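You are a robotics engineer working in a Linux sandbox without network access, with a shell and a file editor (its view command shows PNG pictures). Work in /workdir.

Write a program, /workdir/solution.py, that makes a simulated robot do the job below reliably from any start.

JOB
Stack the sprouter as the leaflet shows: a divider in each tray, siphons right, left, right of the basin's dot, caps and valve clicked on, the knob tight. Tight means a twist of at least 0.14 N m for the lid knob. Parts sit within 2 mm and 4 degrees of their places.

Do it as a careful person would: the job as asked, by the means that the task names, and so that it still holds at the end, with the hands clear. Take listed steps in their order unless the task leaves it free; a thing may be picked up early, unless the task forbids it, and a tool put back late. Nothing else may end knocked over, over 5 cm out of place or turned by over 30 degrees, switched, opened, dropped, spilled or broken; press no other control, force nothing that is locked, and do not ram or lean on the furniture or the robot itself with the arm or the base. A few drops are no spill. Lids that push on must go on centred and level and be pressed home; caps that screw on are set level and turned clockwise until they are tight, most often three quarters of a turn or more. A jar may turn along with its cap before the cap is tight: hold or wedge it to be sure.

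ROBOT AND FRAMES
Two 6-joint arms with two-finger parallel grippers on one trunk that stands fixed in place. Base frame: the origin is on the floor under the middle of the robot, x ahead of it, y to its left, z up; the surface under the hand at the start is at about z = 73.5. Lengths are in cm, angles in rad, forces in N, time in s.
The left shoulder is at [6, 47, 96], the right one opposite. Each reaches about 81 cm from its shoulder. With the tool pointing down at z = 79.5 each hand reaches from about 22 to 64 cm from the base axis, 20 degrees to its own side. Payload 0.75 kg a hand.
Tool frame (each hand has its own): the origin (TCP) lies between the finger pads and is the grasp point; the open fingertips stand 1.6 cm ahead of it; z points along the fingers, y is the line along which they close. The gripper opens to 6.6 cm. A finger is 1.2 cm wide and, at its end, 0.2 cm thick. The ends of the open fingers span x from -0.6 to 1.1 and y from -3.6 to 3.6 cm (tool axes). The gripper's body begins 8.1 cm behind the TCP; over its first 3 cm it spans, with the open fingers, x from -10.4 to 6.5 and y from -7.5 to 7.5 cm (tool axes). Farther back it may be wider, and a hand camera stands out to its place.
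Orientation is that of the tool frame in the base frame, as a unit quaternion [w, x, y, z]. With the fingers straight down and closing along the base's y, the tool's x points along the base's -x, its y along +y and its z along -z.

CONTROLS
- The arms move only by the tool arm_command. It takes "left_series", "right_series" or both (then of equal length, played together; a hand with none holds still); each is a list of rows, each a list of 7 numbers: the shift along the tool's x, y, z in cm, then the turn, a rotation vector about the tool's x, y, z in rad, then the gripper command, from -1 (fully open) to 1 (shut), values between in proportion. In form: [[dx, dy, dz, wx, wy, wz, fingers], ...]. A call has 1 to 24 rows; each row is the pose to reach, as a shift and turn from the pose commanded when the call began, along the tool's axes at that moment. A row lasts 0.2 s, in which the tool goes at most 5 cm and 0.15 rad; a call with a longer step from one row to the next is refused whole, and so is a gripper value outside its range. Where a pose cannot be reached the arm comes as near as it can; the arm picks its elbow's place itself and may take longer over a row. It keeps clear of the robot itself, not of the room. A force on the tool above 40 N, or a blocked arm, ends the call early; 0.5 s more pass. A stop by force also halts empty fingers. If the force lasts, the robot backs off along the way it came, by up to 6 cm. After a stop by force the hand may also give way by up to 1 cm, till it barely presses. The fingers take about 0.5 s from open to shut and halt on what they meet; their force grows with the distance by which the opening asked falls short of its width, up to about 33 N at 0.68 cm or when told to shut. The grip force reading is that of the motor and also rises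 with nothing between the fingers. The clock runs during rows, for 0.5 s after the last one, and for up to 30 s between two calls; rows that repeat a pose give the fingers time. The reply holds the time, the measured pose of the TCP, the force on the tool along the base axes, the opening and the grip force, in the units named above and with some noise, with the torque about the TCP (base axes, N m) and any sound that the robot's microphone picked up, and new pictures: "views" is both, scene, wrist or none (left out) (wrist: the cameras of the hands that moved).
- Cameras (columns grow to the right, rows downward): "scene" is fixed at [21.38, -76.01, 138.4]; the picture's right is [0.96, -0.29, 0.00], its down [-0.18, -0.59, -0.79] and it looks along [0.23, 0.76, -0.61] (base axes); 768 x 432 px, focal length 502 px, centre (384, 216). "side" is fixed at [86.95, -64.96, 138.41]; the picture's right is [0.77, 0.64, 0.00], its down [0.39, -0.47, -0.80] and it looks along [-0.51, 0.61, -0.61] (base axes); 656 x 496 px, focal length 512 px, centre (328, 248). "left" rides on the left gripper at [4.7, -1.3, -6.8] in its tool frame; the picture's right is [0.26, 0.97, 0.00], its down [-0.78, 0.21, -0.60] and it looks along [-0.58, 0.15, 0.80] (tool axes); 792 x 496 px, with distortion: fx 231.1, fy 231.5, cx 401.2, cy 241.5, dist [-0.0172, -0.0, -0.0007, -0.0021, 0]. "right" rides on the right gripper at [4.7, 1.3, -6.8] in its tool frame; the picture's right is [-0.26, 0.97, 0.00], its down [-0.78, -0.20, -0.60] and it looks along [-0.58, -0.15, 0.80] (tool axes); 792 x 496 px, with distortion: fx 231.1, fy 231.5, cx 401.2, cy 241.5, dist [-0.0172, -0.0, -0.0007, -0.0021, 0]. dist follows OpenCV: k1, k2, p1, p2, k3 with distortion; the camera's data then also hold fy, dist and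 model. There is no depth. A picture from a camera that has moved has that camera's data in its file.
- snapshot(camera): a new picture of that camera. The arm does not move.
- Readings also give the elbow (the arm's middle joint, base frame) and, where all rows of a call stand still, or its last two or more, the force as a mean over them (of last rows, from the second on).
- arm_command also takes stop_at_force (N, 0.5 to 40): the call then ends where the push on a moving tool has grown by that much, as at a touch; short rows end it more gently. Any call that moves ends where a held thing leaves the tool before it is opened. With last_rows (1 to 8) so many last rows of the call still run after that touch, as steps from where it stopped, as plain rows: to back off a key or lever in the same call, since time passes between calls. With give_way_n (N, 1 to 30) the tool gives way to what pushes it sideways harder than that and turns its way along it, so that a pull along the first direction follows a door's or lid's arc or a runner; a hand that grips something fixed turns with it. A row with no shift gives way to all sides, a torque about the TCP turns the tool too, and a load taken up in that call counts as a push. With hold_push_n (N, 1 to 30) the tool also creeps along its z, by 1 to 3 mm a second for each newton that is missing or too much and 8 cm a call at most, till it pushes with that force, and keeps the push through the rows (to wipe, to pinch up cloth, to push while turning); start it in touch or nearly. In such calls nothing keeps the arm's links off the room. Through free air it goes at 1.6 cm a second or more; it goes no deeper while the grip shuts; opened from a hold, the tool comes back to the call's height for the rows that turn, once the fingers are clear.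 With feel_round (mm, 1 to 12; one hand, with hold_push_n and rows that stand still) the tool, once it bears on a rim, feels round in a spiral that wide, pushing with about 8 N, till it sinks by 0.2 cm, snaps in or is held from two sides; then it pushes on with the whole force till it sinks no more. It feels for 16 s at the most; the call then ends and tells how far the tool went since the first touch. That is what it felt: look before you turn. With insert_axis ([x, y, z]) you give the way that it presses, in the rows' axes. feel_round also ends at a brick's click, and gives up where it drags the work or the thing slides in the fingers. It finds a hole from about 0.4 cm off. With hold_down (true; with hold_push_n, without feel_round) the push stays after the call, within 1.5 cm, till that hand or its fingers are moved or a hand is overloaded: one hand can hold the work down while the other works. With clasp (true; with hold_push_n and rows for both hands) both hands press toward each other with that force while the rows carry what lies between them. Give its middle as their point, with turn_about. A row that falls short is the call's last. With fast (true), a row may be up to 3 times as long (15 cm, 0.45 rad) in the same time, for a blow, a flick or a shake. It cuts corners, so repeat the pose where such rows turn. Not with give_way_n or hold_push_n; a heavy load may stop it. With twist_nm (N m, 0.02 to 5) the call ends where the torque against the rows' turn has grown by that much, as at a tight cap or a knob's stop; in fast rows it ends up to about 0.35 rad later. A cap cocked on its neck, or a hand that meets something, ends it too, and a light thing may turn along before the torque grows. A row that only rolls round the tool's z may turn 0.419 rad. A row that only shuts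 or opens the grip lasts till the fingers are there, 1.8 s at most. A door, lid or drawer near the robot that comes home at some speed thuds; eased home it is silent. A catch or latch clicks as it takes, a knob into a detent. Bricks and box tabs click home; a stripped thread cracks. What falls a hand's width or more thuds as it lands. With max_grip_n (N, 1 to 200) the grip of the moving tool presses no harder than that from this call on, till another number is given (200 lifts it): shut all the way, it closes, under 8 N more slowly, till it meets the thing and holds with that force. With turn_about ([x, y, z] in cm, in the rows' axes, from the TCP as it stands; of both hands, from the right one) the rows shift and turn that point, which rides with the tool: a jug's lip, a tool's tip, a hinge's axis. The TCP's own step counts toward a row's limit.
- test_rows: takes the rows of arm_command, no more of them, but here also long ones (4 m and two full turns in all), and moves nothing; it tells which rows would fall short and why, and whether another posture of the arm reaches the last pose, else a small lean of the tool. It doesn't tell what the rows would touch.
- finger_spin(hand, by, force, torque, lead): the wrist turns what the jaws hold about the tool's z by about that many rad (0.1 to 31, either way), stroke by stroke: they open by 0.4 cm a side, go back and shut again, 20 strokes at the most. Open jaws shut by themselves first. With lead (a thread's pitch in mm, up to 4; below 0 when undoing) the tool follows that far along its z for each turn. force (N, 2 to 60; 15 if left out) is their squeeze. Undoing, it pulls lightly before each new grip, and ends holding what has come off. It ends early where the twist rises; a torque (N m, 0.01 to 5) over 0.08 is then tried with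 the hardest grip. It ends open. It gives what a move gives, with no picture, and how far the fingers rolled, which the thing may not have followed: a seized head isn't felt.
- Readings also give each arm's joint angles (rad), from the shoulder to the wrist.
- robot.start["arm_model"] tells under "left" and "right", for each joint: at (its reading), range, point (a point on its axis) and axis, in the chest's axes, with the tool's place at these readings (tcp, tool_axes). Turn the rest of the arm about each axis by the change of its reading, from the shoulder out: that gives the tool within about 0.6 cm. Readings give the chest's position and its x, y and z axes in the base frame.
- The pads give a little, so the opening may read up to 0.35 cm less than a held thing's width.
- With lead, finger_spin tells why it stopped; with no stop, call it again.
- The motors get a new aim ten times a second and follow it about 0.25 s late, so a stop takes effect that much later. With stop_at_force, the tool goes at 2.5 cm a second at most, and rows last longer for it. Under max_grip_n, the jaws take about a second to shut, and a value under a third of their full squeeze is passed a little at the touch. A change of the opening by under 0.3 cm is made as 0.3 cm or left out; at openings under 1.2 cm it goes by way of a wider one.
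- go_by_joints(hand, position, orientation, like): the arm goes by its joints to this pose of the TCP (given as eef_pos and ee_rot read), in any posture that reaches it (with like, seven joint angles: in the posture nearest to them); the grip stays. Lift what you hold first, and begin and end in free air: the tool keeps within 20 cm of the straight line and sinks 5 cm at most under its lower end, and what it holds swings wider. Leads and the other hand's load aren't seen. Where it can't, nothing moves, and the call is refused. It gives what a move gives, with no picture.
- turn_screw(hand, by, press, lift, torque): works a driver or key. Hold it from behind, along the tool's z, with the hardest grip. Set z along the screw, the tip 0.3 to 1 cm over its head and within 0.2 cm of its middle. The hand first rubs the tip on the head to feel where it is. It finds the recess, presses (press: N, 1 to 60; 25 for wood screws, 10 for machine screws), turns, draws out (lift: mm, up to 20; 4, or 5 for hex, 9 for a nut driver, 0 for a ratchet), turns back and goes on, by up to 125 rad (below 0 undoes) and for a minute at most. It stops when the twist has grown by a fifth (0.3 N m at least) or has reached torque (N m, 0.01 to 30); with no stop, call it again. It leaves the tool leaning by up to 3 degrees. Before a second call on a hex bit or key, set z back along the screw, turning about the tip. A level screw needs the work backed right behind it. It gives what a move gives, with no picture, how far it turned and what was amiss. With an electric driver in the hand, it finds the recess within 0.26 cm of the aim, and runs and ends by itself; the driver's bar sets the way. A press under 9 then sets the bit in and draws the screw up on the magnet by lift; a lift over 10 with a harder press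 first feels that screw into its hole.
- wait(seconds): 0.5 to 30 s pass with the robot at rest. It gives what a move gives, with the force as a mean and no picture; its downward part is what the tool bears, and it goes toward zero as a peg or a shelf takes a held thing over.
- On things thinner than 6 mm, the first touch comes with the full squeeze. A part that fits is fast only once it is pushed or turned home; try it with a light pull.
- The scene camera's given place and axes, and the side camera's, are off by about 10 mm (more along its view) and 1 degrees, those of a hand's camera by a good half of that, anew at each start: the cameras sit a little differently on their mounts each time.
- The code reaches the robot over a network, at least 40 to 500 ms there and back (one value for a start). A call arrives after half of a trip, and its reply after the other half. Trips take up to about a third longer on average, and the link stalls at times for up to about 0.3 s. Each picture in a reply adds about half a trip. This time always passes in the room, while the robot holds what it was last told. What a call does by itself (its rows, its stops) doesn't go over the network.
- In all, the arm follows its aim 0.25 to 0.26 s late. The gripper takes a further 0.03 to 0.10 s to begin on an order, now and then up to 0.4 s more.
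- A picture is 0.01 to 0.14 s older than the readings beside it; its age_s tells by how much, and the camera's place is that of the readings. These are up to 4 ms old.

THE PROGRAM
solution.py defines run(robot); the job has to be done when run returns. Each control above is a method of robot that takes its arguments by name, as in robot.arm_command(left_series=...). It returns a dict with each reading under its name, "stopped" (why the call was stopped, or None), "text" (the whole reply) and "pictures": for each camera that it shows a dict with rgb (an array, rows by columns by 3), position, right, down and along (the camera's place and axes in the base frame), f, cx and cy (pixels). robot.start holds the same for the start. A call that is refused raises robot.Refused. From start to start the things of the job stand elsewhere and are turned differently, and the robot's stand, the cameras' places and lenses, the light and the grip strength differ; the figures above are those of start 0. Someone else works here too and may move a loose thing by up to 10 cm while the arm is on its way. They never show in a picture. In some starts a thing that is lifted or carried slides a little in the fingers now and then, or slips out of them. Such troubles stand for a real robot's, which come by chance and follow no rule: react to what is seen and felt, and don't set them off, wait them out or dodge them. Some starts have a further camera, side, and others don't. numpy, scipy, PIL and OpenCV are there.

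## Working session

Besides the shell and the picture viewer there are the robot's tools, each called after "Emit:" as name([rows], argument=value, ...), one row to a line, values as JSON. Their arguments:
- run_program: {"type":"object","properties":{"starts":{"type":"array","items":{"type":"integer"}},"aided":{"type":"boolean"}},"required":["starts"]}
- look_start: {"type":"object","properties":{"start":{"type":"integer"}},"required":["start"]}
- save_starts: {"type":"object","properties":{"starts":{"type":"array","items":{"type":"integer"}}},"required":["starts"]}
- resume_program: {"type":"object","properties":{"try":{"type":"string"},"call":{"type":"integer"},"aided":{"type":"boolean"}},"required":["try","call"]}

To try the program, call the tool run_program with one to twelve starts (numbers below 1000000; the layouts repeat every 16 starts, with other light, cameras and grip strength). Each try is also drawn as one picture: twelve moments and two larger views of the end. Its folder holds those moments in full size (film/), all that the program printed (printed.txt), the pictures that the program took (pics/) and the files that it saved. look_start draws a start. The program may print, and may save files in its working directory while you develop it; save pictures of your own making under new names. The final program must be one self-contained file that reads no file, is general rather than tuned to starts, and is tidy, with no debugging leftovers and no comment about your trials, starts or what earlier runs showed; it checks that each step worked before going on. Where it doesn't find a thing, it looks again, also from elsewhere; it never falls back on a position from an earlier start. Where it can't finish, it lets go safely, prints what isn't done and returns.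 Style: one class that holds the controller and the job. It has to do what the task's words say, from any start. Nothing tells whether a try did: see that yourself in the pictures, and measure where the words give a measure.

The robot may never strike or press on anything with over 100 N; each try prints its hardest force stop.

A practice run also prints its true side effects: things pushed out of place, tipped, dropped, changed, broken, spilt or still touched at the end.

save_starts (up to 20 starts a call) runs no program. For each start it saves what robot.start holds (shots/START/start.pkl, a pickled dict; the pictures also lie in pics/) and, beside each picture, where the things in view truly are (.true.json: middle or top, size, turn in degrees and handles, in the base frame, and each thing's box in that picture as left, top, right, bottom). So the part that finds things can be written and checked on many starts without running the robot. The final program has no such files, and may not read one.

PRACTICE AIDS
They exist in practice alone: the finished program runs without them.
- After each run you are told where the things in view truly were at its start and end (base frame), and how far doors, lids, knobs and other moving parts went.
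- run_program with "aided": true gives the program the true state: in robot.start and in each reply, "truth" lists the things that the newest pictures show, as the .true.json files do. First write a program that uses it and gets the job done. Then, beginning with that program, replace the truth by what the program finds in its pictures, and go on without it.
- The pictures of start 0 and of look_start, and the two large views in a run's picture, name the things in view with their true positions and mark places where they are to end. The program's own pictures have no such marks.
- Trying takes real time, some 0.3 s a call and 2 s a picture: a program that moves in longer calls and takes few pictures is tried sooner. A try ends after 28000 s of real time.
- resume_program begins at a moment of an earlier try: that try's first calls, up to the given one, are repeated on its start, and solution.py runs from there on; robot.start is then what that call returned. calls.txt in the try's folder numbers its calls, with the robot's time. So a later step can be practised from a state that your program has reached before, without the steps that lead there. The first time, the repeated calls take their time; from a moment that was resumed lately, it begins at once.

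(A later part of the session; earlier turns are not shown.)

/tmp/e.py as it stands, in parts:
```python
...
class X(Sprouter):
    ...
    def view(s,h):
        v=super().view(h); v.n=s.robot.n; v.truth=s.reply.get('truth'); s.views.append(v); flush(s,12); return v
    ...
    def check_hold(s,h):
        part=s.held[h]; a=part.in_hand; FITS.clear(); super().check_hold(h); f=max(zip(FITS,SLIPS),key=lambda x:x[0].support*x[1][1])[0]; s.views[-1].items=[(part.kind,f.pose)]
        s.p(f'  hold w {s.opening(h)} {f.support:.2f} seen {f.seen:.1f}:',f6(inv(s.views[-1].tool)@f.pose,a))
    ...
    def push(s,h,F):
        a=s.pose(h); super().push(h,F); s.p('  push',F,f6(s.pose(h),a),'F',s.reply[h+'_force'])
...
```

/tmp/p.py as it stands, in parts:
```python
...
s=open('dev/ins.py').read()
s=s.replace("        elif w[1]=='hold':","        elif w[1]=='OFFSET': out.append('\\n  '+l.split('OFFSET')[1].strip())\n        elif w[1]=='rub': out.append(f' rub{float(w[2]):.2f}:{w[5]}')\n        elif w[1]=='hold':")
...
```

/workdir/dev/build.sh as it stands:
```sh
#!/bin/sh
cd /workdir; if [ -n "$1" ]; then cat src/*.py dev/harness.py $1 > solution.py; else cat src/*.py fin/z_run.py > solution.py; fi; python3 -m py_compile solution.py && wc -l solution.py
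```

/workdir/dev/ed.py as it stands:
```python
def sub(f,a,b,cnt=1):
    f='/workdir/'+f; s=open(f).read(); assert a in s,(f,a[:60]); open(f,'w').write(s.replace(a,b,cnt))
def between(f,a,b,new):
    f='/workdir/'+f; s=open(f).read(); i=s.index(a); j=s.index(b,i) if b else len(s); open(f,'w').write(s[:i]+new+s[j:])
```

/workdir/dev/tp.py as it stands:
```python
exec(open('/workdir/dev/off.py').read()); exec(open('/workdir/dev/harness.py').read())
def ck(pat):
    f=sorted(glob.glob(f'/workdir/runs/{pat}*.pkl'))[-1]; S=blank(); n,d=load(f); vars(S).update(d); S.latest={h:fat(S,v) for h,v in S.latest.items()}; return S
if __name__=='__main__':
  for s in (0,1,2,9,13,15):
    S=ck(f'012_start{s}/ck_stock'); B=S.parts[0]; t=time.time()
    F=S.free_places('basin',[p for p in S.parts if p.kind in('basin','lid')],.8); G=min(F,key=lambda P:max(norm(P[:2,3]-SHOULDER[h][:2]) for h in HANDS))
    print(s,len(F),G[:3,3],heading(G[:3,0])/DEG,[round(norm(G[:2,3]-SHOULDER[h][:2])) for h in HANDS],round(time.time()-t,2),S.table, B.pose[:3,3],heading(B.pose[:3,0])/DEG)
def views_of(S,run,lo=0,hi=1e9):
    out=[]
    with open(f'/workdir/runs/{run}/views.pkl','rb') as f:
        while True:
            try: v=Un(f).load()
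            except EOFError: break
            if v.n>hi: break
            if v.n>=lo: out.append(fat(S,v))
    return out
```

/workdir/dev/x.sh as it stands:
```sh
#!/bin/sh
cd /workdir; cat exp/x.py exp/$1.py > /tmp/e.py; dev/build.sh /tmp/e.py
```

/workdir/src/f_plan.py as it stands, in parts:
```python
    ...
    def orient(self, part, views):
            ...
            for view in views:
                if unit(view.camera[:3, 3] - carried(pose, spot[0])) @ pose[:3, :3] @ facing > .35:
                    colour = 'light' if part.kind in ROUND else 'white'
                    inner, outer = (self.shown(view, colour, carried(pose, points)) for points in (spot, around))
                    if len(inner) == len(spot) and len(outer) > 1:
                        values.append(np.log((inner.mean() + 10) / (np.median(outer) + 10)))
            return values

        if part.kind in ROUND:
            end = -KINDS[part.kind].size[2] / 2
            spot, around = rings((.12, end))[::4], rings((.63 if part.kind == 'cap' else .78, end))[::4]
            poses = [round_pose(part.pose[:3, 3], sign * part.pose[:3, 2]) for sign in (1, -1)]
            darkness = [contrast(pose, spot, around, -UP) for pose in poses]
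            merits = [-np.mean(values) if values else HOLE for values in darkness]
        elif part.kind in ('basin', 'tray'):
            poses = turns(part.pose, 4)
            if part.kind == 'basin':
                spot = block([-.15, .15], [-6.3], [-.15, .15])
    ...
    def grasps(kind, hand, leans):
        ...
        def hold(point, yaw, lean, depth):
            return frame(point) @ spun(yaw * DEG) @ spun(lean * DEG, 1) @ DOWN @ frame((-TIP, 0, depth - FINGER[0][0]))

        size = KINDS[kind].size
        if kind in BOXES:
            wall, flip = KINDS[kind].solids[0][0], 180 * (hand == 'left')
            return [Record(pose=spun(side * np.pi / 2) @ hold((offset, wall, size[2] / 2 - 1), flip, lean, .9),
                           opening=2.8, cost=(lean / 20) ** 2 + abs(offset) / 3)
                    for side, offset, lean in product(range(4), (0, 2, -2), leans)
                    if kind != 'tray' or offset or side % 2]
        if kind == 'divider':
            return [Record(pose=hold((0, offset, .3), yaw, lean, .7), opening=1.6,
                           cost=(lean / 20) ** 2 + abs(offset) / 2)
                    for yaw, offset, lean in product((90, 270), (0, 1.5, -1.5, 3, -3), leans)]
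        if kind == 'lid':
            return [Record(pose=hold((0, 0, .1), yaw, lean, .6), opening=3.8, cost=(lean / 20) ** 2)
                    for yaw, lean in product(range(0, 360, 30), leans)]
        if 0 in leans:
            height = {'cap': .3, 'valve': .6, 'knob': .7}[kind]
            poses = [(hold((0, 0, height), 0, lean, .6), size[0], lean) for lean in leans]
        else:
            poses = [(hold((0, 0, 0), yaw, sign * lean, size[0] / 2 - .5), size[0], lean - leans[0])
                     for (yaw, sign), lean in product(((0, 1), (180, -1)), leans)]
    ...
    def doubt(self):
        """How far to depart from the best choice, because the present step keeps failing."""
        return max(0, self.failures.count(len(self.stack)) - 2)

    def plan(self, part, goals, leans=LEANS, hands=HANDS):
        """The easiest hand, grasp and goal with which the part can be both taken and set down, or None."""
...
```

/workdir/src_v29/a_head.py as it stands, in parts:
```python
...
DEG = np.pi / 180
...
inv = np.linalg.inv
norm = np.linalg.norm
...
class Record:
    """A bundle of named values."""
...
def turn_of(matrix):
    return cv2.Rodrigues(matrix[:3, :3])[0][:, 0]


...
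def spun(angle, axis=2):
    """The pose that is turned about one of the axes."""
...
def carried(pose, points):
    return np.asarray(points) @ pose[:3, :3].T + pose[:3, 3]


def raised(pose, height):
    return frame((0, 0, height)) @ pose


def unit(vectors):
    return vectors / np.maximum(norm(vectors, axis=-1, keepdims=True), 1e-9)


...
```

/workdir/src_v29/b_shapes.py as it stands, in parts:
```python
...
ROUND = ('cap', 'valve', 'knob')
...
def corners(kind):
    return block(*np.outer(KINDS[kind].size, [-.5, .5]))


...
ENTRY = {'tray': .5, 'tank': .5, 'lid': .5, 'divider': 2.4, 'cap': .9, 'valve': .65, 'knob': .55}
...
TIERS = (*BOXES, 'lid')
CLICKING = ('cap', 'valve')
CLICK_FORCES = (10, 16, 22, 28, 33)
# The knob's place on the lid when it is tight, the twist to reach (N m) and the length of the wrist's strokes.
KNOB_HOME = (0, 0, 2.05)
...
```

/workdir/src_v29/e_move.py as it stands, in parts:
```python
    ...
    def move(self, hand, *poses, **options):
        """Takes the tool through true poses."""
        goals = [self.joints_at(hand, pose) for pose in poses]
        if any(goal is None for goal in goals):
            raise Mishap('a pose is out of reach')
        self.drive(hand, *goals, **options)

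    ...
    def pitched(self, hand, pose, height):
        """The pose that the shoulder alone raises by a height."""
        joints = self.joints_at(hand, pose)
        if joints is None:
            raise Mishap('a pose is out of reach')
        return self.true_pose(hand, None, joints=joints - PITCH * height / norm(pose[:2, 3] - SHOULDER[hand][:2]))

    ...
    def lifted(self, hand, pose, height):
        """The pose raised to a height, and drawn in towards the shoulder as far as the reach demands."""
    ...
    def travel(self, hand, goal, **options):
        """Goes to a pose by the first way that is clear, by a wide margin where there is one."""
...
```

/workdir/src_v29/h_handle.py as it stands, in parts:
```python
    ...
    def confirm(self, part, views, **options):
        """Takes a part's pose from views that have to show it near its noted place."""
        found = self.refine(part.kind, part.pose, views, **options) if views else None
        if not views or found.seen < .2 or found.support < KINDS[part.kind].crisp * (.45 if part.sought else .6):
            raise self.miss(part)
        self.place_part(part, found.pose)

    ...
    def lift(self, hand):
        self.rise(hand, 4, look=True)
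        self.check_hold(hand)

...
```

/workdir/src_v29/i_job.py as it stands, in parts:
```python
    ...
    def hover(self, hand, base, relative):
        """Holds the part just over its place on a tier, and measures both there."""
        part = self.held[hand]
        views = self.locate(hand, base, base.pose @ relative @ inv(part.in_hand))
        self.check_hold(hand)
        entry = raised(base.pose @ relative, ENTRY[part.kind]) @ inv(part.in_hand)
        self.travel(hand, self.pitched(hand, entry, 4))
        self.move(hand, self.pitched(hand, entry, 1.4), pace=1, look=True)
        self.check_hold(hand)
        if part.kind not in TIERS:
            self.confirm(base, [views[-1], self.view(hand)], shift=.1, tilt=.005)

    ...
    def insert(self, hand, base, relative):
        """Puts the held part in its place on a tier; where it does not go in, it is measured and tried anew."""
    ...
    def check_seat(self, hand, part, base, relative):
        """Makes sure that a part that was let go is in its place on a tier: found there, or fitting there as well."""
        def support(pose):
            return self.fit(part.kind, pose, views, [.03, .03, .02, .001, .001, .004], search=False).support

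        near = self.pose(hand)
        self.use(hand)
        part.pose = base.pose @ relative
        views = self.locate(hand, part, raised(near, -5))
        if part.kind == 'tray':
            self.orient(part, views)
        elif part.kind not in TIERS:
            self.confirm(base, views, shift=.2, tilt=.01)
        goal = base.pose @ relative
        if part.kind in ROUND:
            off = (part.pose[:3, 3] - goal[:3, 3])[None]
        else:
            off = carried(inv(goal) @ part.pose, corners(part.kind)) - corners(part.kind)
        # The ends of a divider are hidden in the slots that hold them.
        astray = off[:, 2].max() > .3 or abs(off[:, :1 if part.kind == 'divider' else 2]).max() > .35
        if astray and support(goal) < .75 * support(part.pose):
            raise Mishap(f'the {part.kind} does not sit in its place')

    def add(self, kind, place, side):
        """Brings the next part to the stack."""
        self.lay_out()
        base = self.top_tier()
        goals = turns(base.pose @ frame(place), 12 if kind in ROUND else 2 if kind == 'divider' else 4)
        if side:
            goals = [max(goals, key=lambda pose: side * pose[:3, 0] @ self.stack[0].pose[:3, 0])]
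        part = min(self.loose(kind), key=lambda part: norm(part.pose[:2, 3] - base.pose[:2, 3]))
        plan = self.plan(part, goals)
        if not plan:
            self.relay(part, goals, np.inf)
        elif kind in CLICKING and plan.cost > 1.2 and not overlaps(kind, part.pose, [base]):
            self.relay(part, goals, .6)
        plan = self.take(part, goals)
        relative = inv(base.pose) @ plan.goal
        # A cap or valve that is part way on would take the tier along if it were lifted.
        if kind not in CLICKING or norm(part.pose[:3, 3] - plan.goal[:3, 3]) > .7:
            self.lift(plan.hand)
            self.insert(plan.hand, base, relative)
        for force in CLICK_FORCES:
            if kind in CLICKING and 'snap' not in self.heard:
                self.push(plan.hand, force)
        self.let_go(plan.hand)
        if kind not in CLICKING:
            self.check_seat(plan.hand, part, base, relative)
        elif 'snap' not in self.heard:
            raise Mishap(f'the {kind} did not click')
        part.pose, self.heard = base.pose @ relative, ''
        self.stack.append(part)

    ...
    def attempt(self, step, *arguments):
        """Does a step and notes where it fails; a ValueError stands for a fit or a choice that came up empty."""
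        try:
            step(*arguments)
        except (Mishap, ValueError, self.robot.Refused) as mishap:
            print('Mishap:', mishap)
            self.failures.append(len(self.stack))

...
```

```bash
cd /workdir; cat > /tmp/c.py <<'E'
exec(open('/workdir/dev/ed.py').read())
sub('src/b_shapes.py',"""CLICK_FORCES = (10, 16, 22, 28, 33)
""","""# The forces with which parts are pressed home, one after the other till a click is heard.
PRESSES = {'divider': (16,), **dict.fromkeys(CLICKING, (10, 16, 22, 28, 33))}
""")
sub('src/f_plan.py',"""            return [Record(pose=hold((0, offset, .3), yaw, lean, .7), opening=1.6,
                           cost=(lean / 20) ** 2 + abs(offset) / 2)
                    for yaw, offset, lean in product((90, 270), (0, 1.5, -1.5, 3, -3), leans)]
""","""            # It is best held a little towards the end under the camera, which then shows.
            return [Record(pose=hold((0, -way * offset, .3), 90 * way, lean, .7), opening=1.6,
                           cost=(lean / 20) ** 2 + abs(offset - 1) / 2)
                    for way, offset, lean in product((1, -1), (1, 2, 3, -1, -3), leans)]
""")
between('src/i_job.py',"        entry = raised(base.pose @ relative, ENTRY","        if part.kind not in TIERS:\n            self.confirm(base, [views[-1]","""        for _ in range(3):
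            in_hand = part.in_hand
            entry = raised(base.pose @ relative, ENTRY[part.kind]) @ inv(in_hand)
            self.travel(hand, self.pitched(hand, entry, 4))
            self.move(hand, self.pitched(hand, entry, 1.4), pace=1, look=True)
            self.check_hold(hand)
            if part.kind in ROUND or norm(turn_of(part.in_hand @ inv(in_hand))) < 1.5 * DEG:
                break
""")
between('src/i_job.py',"        if part.kind in ROUND:\n            off = (part.pose","        if astray and support","""        points = corners(part.kind) * (part.kind not in ROUND)
        off = carried(inv(goal) @ part.pose, points) - points
        astray = off[:, 2].max() > .3 or abs(off[:, :2]).max() > .35
        if part.kind == 'divider':
            # Its ends are hidden in their slots, so only a shift across the lines of sight shows.
            across = unit(np.cross([carried(inv(goal), view.camera[:3, 3]) for view in views], [0, 1, 0]))
            astray = abs(off @ across.T).max() > .22
""")
sub('src/i_job.py','''    def add(self, kind, place, side):
''','''    def part_way_in(self, part, goal):
        """Whether a part has begun to go into its place, so that it would take the tier along if it were lifted."""
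        local = inv(goal) @ part.pose
        if part.kind == 'divider':
            return not self.doubt() and np.all(abs(carried(local, corners(part.kind))) < [.6, 5.9, 3])
        return part.kind in CLICKING and norm(local[:3, 3]) < .7

    def add(self, kind, place, side):
''')
between('src/i_job.py',"        # A cap or valve that is part way on","                self.push(plan.hand, force)","""        if not self.part_way_in(part, plan.goal):
            self.lift(plan.hand)
            self.insert(plan.hand, base, relative)
        for force in PRESSES.get(kind, ()):
            if 'snap' not in self.heard:
""")
E
python3 /tmp/c.py; dev/x.sh e11; ls runs/030_start72/ck_*; sed -n '/def hover/,/def over_knob/p' src/i_job.py
```

```text
1888 solution.py
runs/030_start72/ck_basin1_57_181.0_30.53_-45.07.pkl
runs/030_start72/ck_cap3_175_514.3_27.81_-0.34.pkl
runs/030_start72/ck_cap6_247_698.6_27.87_5.81.pkl
runs/030_start72/ck_divider4_198_573.0_27.81_-2.1.pkl
runs/030_start72/ck_stock_41_134.5_27.8_-44.98.pkl
runs/030_start72/ck_tray2_147_442.2_36.34_-45.21.pkl
runs/030_start72/ck_tray5_222_638.1_36.42_-45.1.pkl
    def hover(self, hand, base, relative):
        """Holds the part just over its place on a tier, and measures both there."""
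        part = self.held[hand]
        views = self.locate(hand, base, base.pose @ relative @ inv(part.in_hand))
        self.check_hold(hand)
        for _ in range(3):
            in_hand = part.in_hand
            entry = raised(base.pose @ relative, ENTRY[part.kind]) @ inv(in_hand)
            self.travel(hand, self.pitched(hand, entry, 4))
            self.move(hand, self.pitched(hand, entry, 1.4), pace=1, look=True)
            self.check_hold(hand)
            if part.kind in ROUND or norm(turn_of(part.in_hand @ inv(in_hand))) < 1.5 * DEG:
                break
        if part.kind not in TIERS:
            self.confirm(base, [views[-1], self.view(hand)], shift=.1, tilt=.005)

    def enter(self, hand, goal):
        """Lowers the part from its hover into or onto its place, and tells whether it went in."""
        part = self.held[hand]
        height, seated, size = ENTRY[part.kind], SEATED[part.kind], KINDS[part.kind].size[2]
        tool, foot = goal @ inv(part.in_hand), carried(part.in_hand, (0, 0, -size / 2))
        self.trim(hand, raised(tool, height), foot)
        below = self.fine_joints(hand, raised(tool, height - (.6 if part.kind in ROUND else 1.3)), foot)
        self.drive(hand, np.where(PITCH, below, self.joints(hand)), pace=1, free=False)
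        if part.kind in ROUND and self.height_over(hand, goal) > seated:
            self.rub(hand, foot, .2)
        if part.kind not in TIERS and self.height_over(hand, goal) < max(seated, height - .65):
            self.drive(hand, self.fine_joints(hand, raised(tool, -.6), foot), pace=1, free=False)
        return self.height_over(hand, goal) < seated

    def insert(self, hand, base, relative):
        """Puts the held part in its place on a tier; where it does not go in, it is measured and tried anew."""
        kind = self.held[hand].kind
        for probe in PROBES:
            self.hover(hand, base, relative)
            if self.enter(hand, frame(probe) @ base.pose @ relative) or 'snap' in self.heard:
                return
            self.rise(hand, ENTRY[kind] + 3, free=False)
        raise Mishap(f'the {kind} does not go in')

    def check_seat(self, hand, part, base, relative):
        """Makes sure that a part that was let go is in its place on a tier: found there, or fitting there as well."""
        def support(pose):
            return self.fit(part.kind, pose, views, [.03, .03, .02, .001, .001, .004], search=False).support

        near = self.pose(hand)
        self.use(hand)
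        part.pose = base.pose @ relative
        views = self.locate(hand, part, raised(near, -5))
        if part.kind == 'tray':
            self.orient(part, views)
        elif part.kind not in TIERS:
            self.confirm(base, views, shift=.2, tilt=.01)
        goal = base.pose @ relative
        points = corners(part.kind) * (part.kind not in ROUND)
        off = carried(inv(goal) @ part.pose, points) - points
        astray = off[:, 2].max() > .3 or abs(off[:, :2]).max() > .35
        if part.kind == 'divider':
            # Its ends are hidden in their slots, so only a shift across the lines of sight shows.
            across = unit(np.cross([carried(inv(goal), view.camera[:3, 3]) for view in views], [0, 1, 0]))
            astray = abs(off @ across.T).max() > .22
        if astray and support(goal) < .75 * support(part.pose):
            raise Mishap(f'the {part.kind} does not sit in its place')

    def part_way_in(self, part, goal):
        """Whether a part has begun to go into its place, so that it would take the tier along if it were lifted."""
        local = inv(goal) @ part.pose
        if part.kind == 'divider':
            return not self.doubt() and np.all(abs(carried(local, corners(part.kind))) < [.6, 5.9, 3])
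        return part.kind in CLICKING and norm(local[:3, 3]) < .7

    def add(self, kind, place, side):
        """Brings the next part to the stack."""
        self.lay_out()
        base = self.top_tier()
        goals = turns(base.pose @ frame(place), 12 if kind in ROUND else 2 if kind == 'divider' else 4)
        if side:
            goals = [max(goals, key=lambda pose: side * pose[:3, 0] @ self.stack[0].pose[:3, 0])]
        part = min(self.loose(kind), key=lambda part: norm(part.pose[:2, 3] - base.pose[:2, 3]))
        plan = self.plan(part, goals)
        if not plan:
            self.relay(part, goals, np.inf)
        elif kind in CLICKING and plan.cost > 1.2 and not overlaps(kind, part.pose, [base]):
            self.relay(part, goals, .6)
        plan = self.take(part, goals)
        relative = inv(base.pose) @ plan.goal
        if not self.part_way_in(part, plan.goal):
            self.lift(plan.hand)
            self.insert(plan.hand, base, relative)
        for force in PRESSES.get(kind, ()):
            if 'snap' not in self.heard:
                self.push(plan.hand, force)
        self.let_go(plan.hand)
        if kind not in CLICKING:
            self.check_seat(plan.hand, part, base, relative)
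        elif 'snap' not in self.heard:
            raise Mishap(f'the {kind} did not click')
        part.pose, self.heard = base.pose @ relative, ''
        self.stack.append(part)

    def over_knob(self, knob):
```

```bash
cd /workdir; cat exp/e12.py; cat > exp/e13.py <<'E'
class X(X):
    tilt=6
    def check_hold(s,h):
        part=s.held[h]
        if part.kind=='divider' and s.tilt:
            if not hasattr(part,'fake'): super().check_hold(h); part.in_hand=part.in_hand@spun(s.tilt*DEG,0); part.fake=1
            else: s.view(h)
        else: super().check_hold(h)
def job(S):
    n=len(S.stack)
    while len(S.stack)==n and len(S.failures)<4: S.attempt(S.advance)
E
dev/x.sh e13
```

```text
class D(X):
    armed=None
    def lift(s,h):
        super().lift(h); k=s.held[h].kind
        if k in s.drops: s.drops.remove(k); s.armed=h
    def command(s,h,aims,look=False,**o):
        if s.armed==h and s.held[h]:
            s.armed=None; k=int(s.dice.integers(2,max(3,len(aims)))); super().command(h,aims[:k])
            P=s.pose(h)@s.held[h].in_hand; s.p('DROP',s.held[h].kind,P[:3,3].round(1),k,len(aims))
            s.set_fingers(h,min(6.6,s.opening(h)+1.2)); s.set_fingers(h,0); s.lose_aim(h); s.reply['stopped']='dropped'; return s.reply
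        return super().command(h,aims,look,**o)
def run(robot):
    S,res=resume(D,robot); S.views=[]
    if not res: S.drops=list(DROPS); S.dice=np.random.default_rng(int(robot.start['left_eef_pos'][2]*100))
    try: S.work(); S.withdraw(); S.p('END',S.tight,S.reply['clock'],'cpu',time.process_time(),S.left_to_do())
    except Exception:
        import traceback; S.p(traceback.format_exc()[-900:]); print('failed')
    finally: done(S)
DROPS=['tray','cap','tank','valve','lid','knob']
1897 solution.py
```

Emit:
resume_program(try="030_start72", call=247, aided=true)

```text
start 72: the program ran to its end; ended at 781 s after 34 calls; force stops 0; side effects: none; picture: runs/031_start72/film.png
truly, at the start (base frame, cm): sprouter basin middle [52.5, 8.9, 75.5], turned -92.0 degrees; seed tray middle [45.1, 31.4, 76.3], turned -77.0 degrees; tray divider middle [55.4, -22.4, 75.6], turned -86.0 degrees; seed tray middle [41.8, 45.6, 76.3], turned -77.0 degrees; tray divider middle [55.6, -25.8, 75.6], turned -86.0 degrees; seed tray middle [59.7, 34.9, 76.3], turned -77.0 degrees; tray divider middle [55.8, -29.3, 75.6], turned -86.0 degrees; water tank middle [58.4, 54.6, 76.8], turned 153.0 degrees; sprouter lid middle [59.4, -7.0, 76.1], turned 110.0 degrees; siphon cap middle [43.8, -6.8, 75.3], turned 5.0 degrees; siphon cap middle [43.8, -14.6, 75.5], turned -86.0 degrees; siphon cap middle [44.1, -19.6, 75.5], turned -86.0 degrees; drip valve middle [33.4, -15.8, 75.5], turned -151.0 degrees; lid knob middle [38.6, -19.4, 75.9], turned -112.0 degrees; sprouter parts board middle [48.6, -19.3, 74.4], turned -86.0 degrees; sprouter parts board middle [50.8, 40.3, 74.0], turned -77.0 degrees
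truly, at the end (base frame, cm): sprouter basin middle [37.1, 3.1, 75.5], turned -89.0 degrees; seed tray middle [37.1, 3.1, 78.8], turned -89.0 degrees; tray divider middle [37.2, 3.2, 78.7], turned -89.0 degrees; seed tray middle [41.8, 45.6, 76.3], turned -77.0 degrees; tray divider middle [37.2, 3.2, 81.8], turned -89.0 degrees; seed tray middle [37.2, 3.2, 81.9], turned 91.0 degrees; tray divider middle [55.8, -29.3, 75.6], turned -86.0 degrees; water tank middle [58.4, 54.6, 76.8], turned 153.0 degrees; sprouter lid middle [59.4, -7.0, 76.1], turned 110.0 degrees; siphon cap middle [39.1, -24.6, 75.5], turned -63.0 degrees; siphon cap middle [37.2, 0.3, 78.6], turned 97.0 degrees; siphon cap middle [37.1, 6.0, 81.7], turned -55.0 degrees; drip valve middle [43.8, -28.0, 75.9], turned -49.0 degrees; lid knob middle [38.6, -19.4, 75.9], turned -112.0 degrees; sprouter parts board middle [48.6, -19.3, 74.4], turned -86.0 degrees
nearest checkpoint ['/workdir/runs/030_start72/ck_cap6_247_698.6_27.87_5.81.pkl'] 698.6
Mishap: the divider does not sit in its place
```

```bash
cd /workdir; cut -c1-170 runs/031_start72/dbg.txt; wc -l solution.py; diff -rq src src_v29
```

```text
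249   fit divider/2 0.66 seen 1.9: -1.5 0.3 -1.1 0 0 -0.1
249 GRAB divider right [ 55.6 -25.5  75.5] lean 12 to [37.1  3.2 81.8]
251   fit divider/1 0.68 seen 1.0: -0.1 0 0.8 0 0 0
253   miss -0.2 0 -0.3 -0.3 0 0.2
255   hold w 0.17 0.79 seen 0.4: 0.5 0 0.6 0 -0.1 0.1
257   fit tray/2 0.73 seen 1.6: 1.1 1.4 -0.4 0 0 -0.1
259   fit tray/2 0.78 seen 1.1: 0 0.1 0.3 0 0.1 -0.1
259   est-true [-0.7  0.8 -1.3] base [37.1, 3.1, 81.9] 91.0 0
259   hover 1.3 2.8 38.7 1.2 -0.8 0.4
261   in True 0.5 2 3.3 -0.4 -0.3 0.1 F [-6.5, -10.8, 10.7]
262   push 16 0 -0.2 -0.5 0 0.1 0 F [1.8, 6.0, 12.3]
267   fit divider/2 0.65 seen 2.0: -2.6 1.6 3.3 -0.1 -5.1 -0.2
267   fit tray/2 0.74 seen 1.6: 0.7 1.3 -0.1 0 0 -0.1
267   SEAT divider -3.3 0.3 3.3 -0.1 -5.1 0 [0.  0.  0.3] -180.0 5
267 MISHAP Mishap('the divider does not sit in its place')
271   fit divider/2 0.73 seen 1.9: 3.3 -0.2 -0.2 0.2 0.7 0
271 GRAB divider left [37.2  3.5 82.1] lean 4 to [37.2  3.5 81.8]
273   fit divider/1 0.72 seen 0.6: 2.2 0.1 0 0 0.1 0.2
274   miss 0.3 -0.3 0.2 -0.1 0 -0.1
276   push 16 0.3 0.1 -0.7 -0.1 0.1 0 F [-1.3, 2.1, 9.5]
281   fit divider/2 0.75 seen 2.0: -0.6 0 -0.9 0 0 0.2
281   fit tray/2 0.64 seen 1.6: 0.7 -0.3 -0.1 0 0 0
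281   SEAT divider -1.3 0.3 -0.8 0 0 0.2 [ 0.   0.  -0.1] -180.0 0
1897 solution.py
Files src/b_shapes.py and src_v29/b_shapes.py differ
Files src/f_plan.py and src_v29/f_plan.py differ
Files src/i_job.py and src_v29/i_job.py differ
```

```bash
cd /workdir; export OMP_NUM_THREADS=1 OPENBLAS_NUM_THREADS=1; (timeout 500 python3 dev/dry.py 1000 1120 2 > /tmp/d0.txt 2>&1 &  timeout 500 python3 dev/dry.py 1001 1120 2 > /tmp/d1.txt 2>&1; wait); cat /tmp/d0.txt /tmp/d1.txt | awk '{print $3}' | sort | uniq -c; grep -h FAIL /tmp/d?.txt | cut -c1-600; grep -h "{" /tmp/d?.txt | grep -v "not yet at" | cut -c1-220 | head
```

```text
    120 OK
1066 028_start62 OK 318 9 26 {'3:no clear way@advance>add>lay_out>set_aside>shift>take>locate>look>travel': 3} 
```

```bash
cd /workdir; rm -rf src_v31; cp -r src src_v31; dev/x.sh e11; df -h /workdir | tail -1
```

```text
1888 solution.py
/dev/vda        252G   26G   56G  32% /
```

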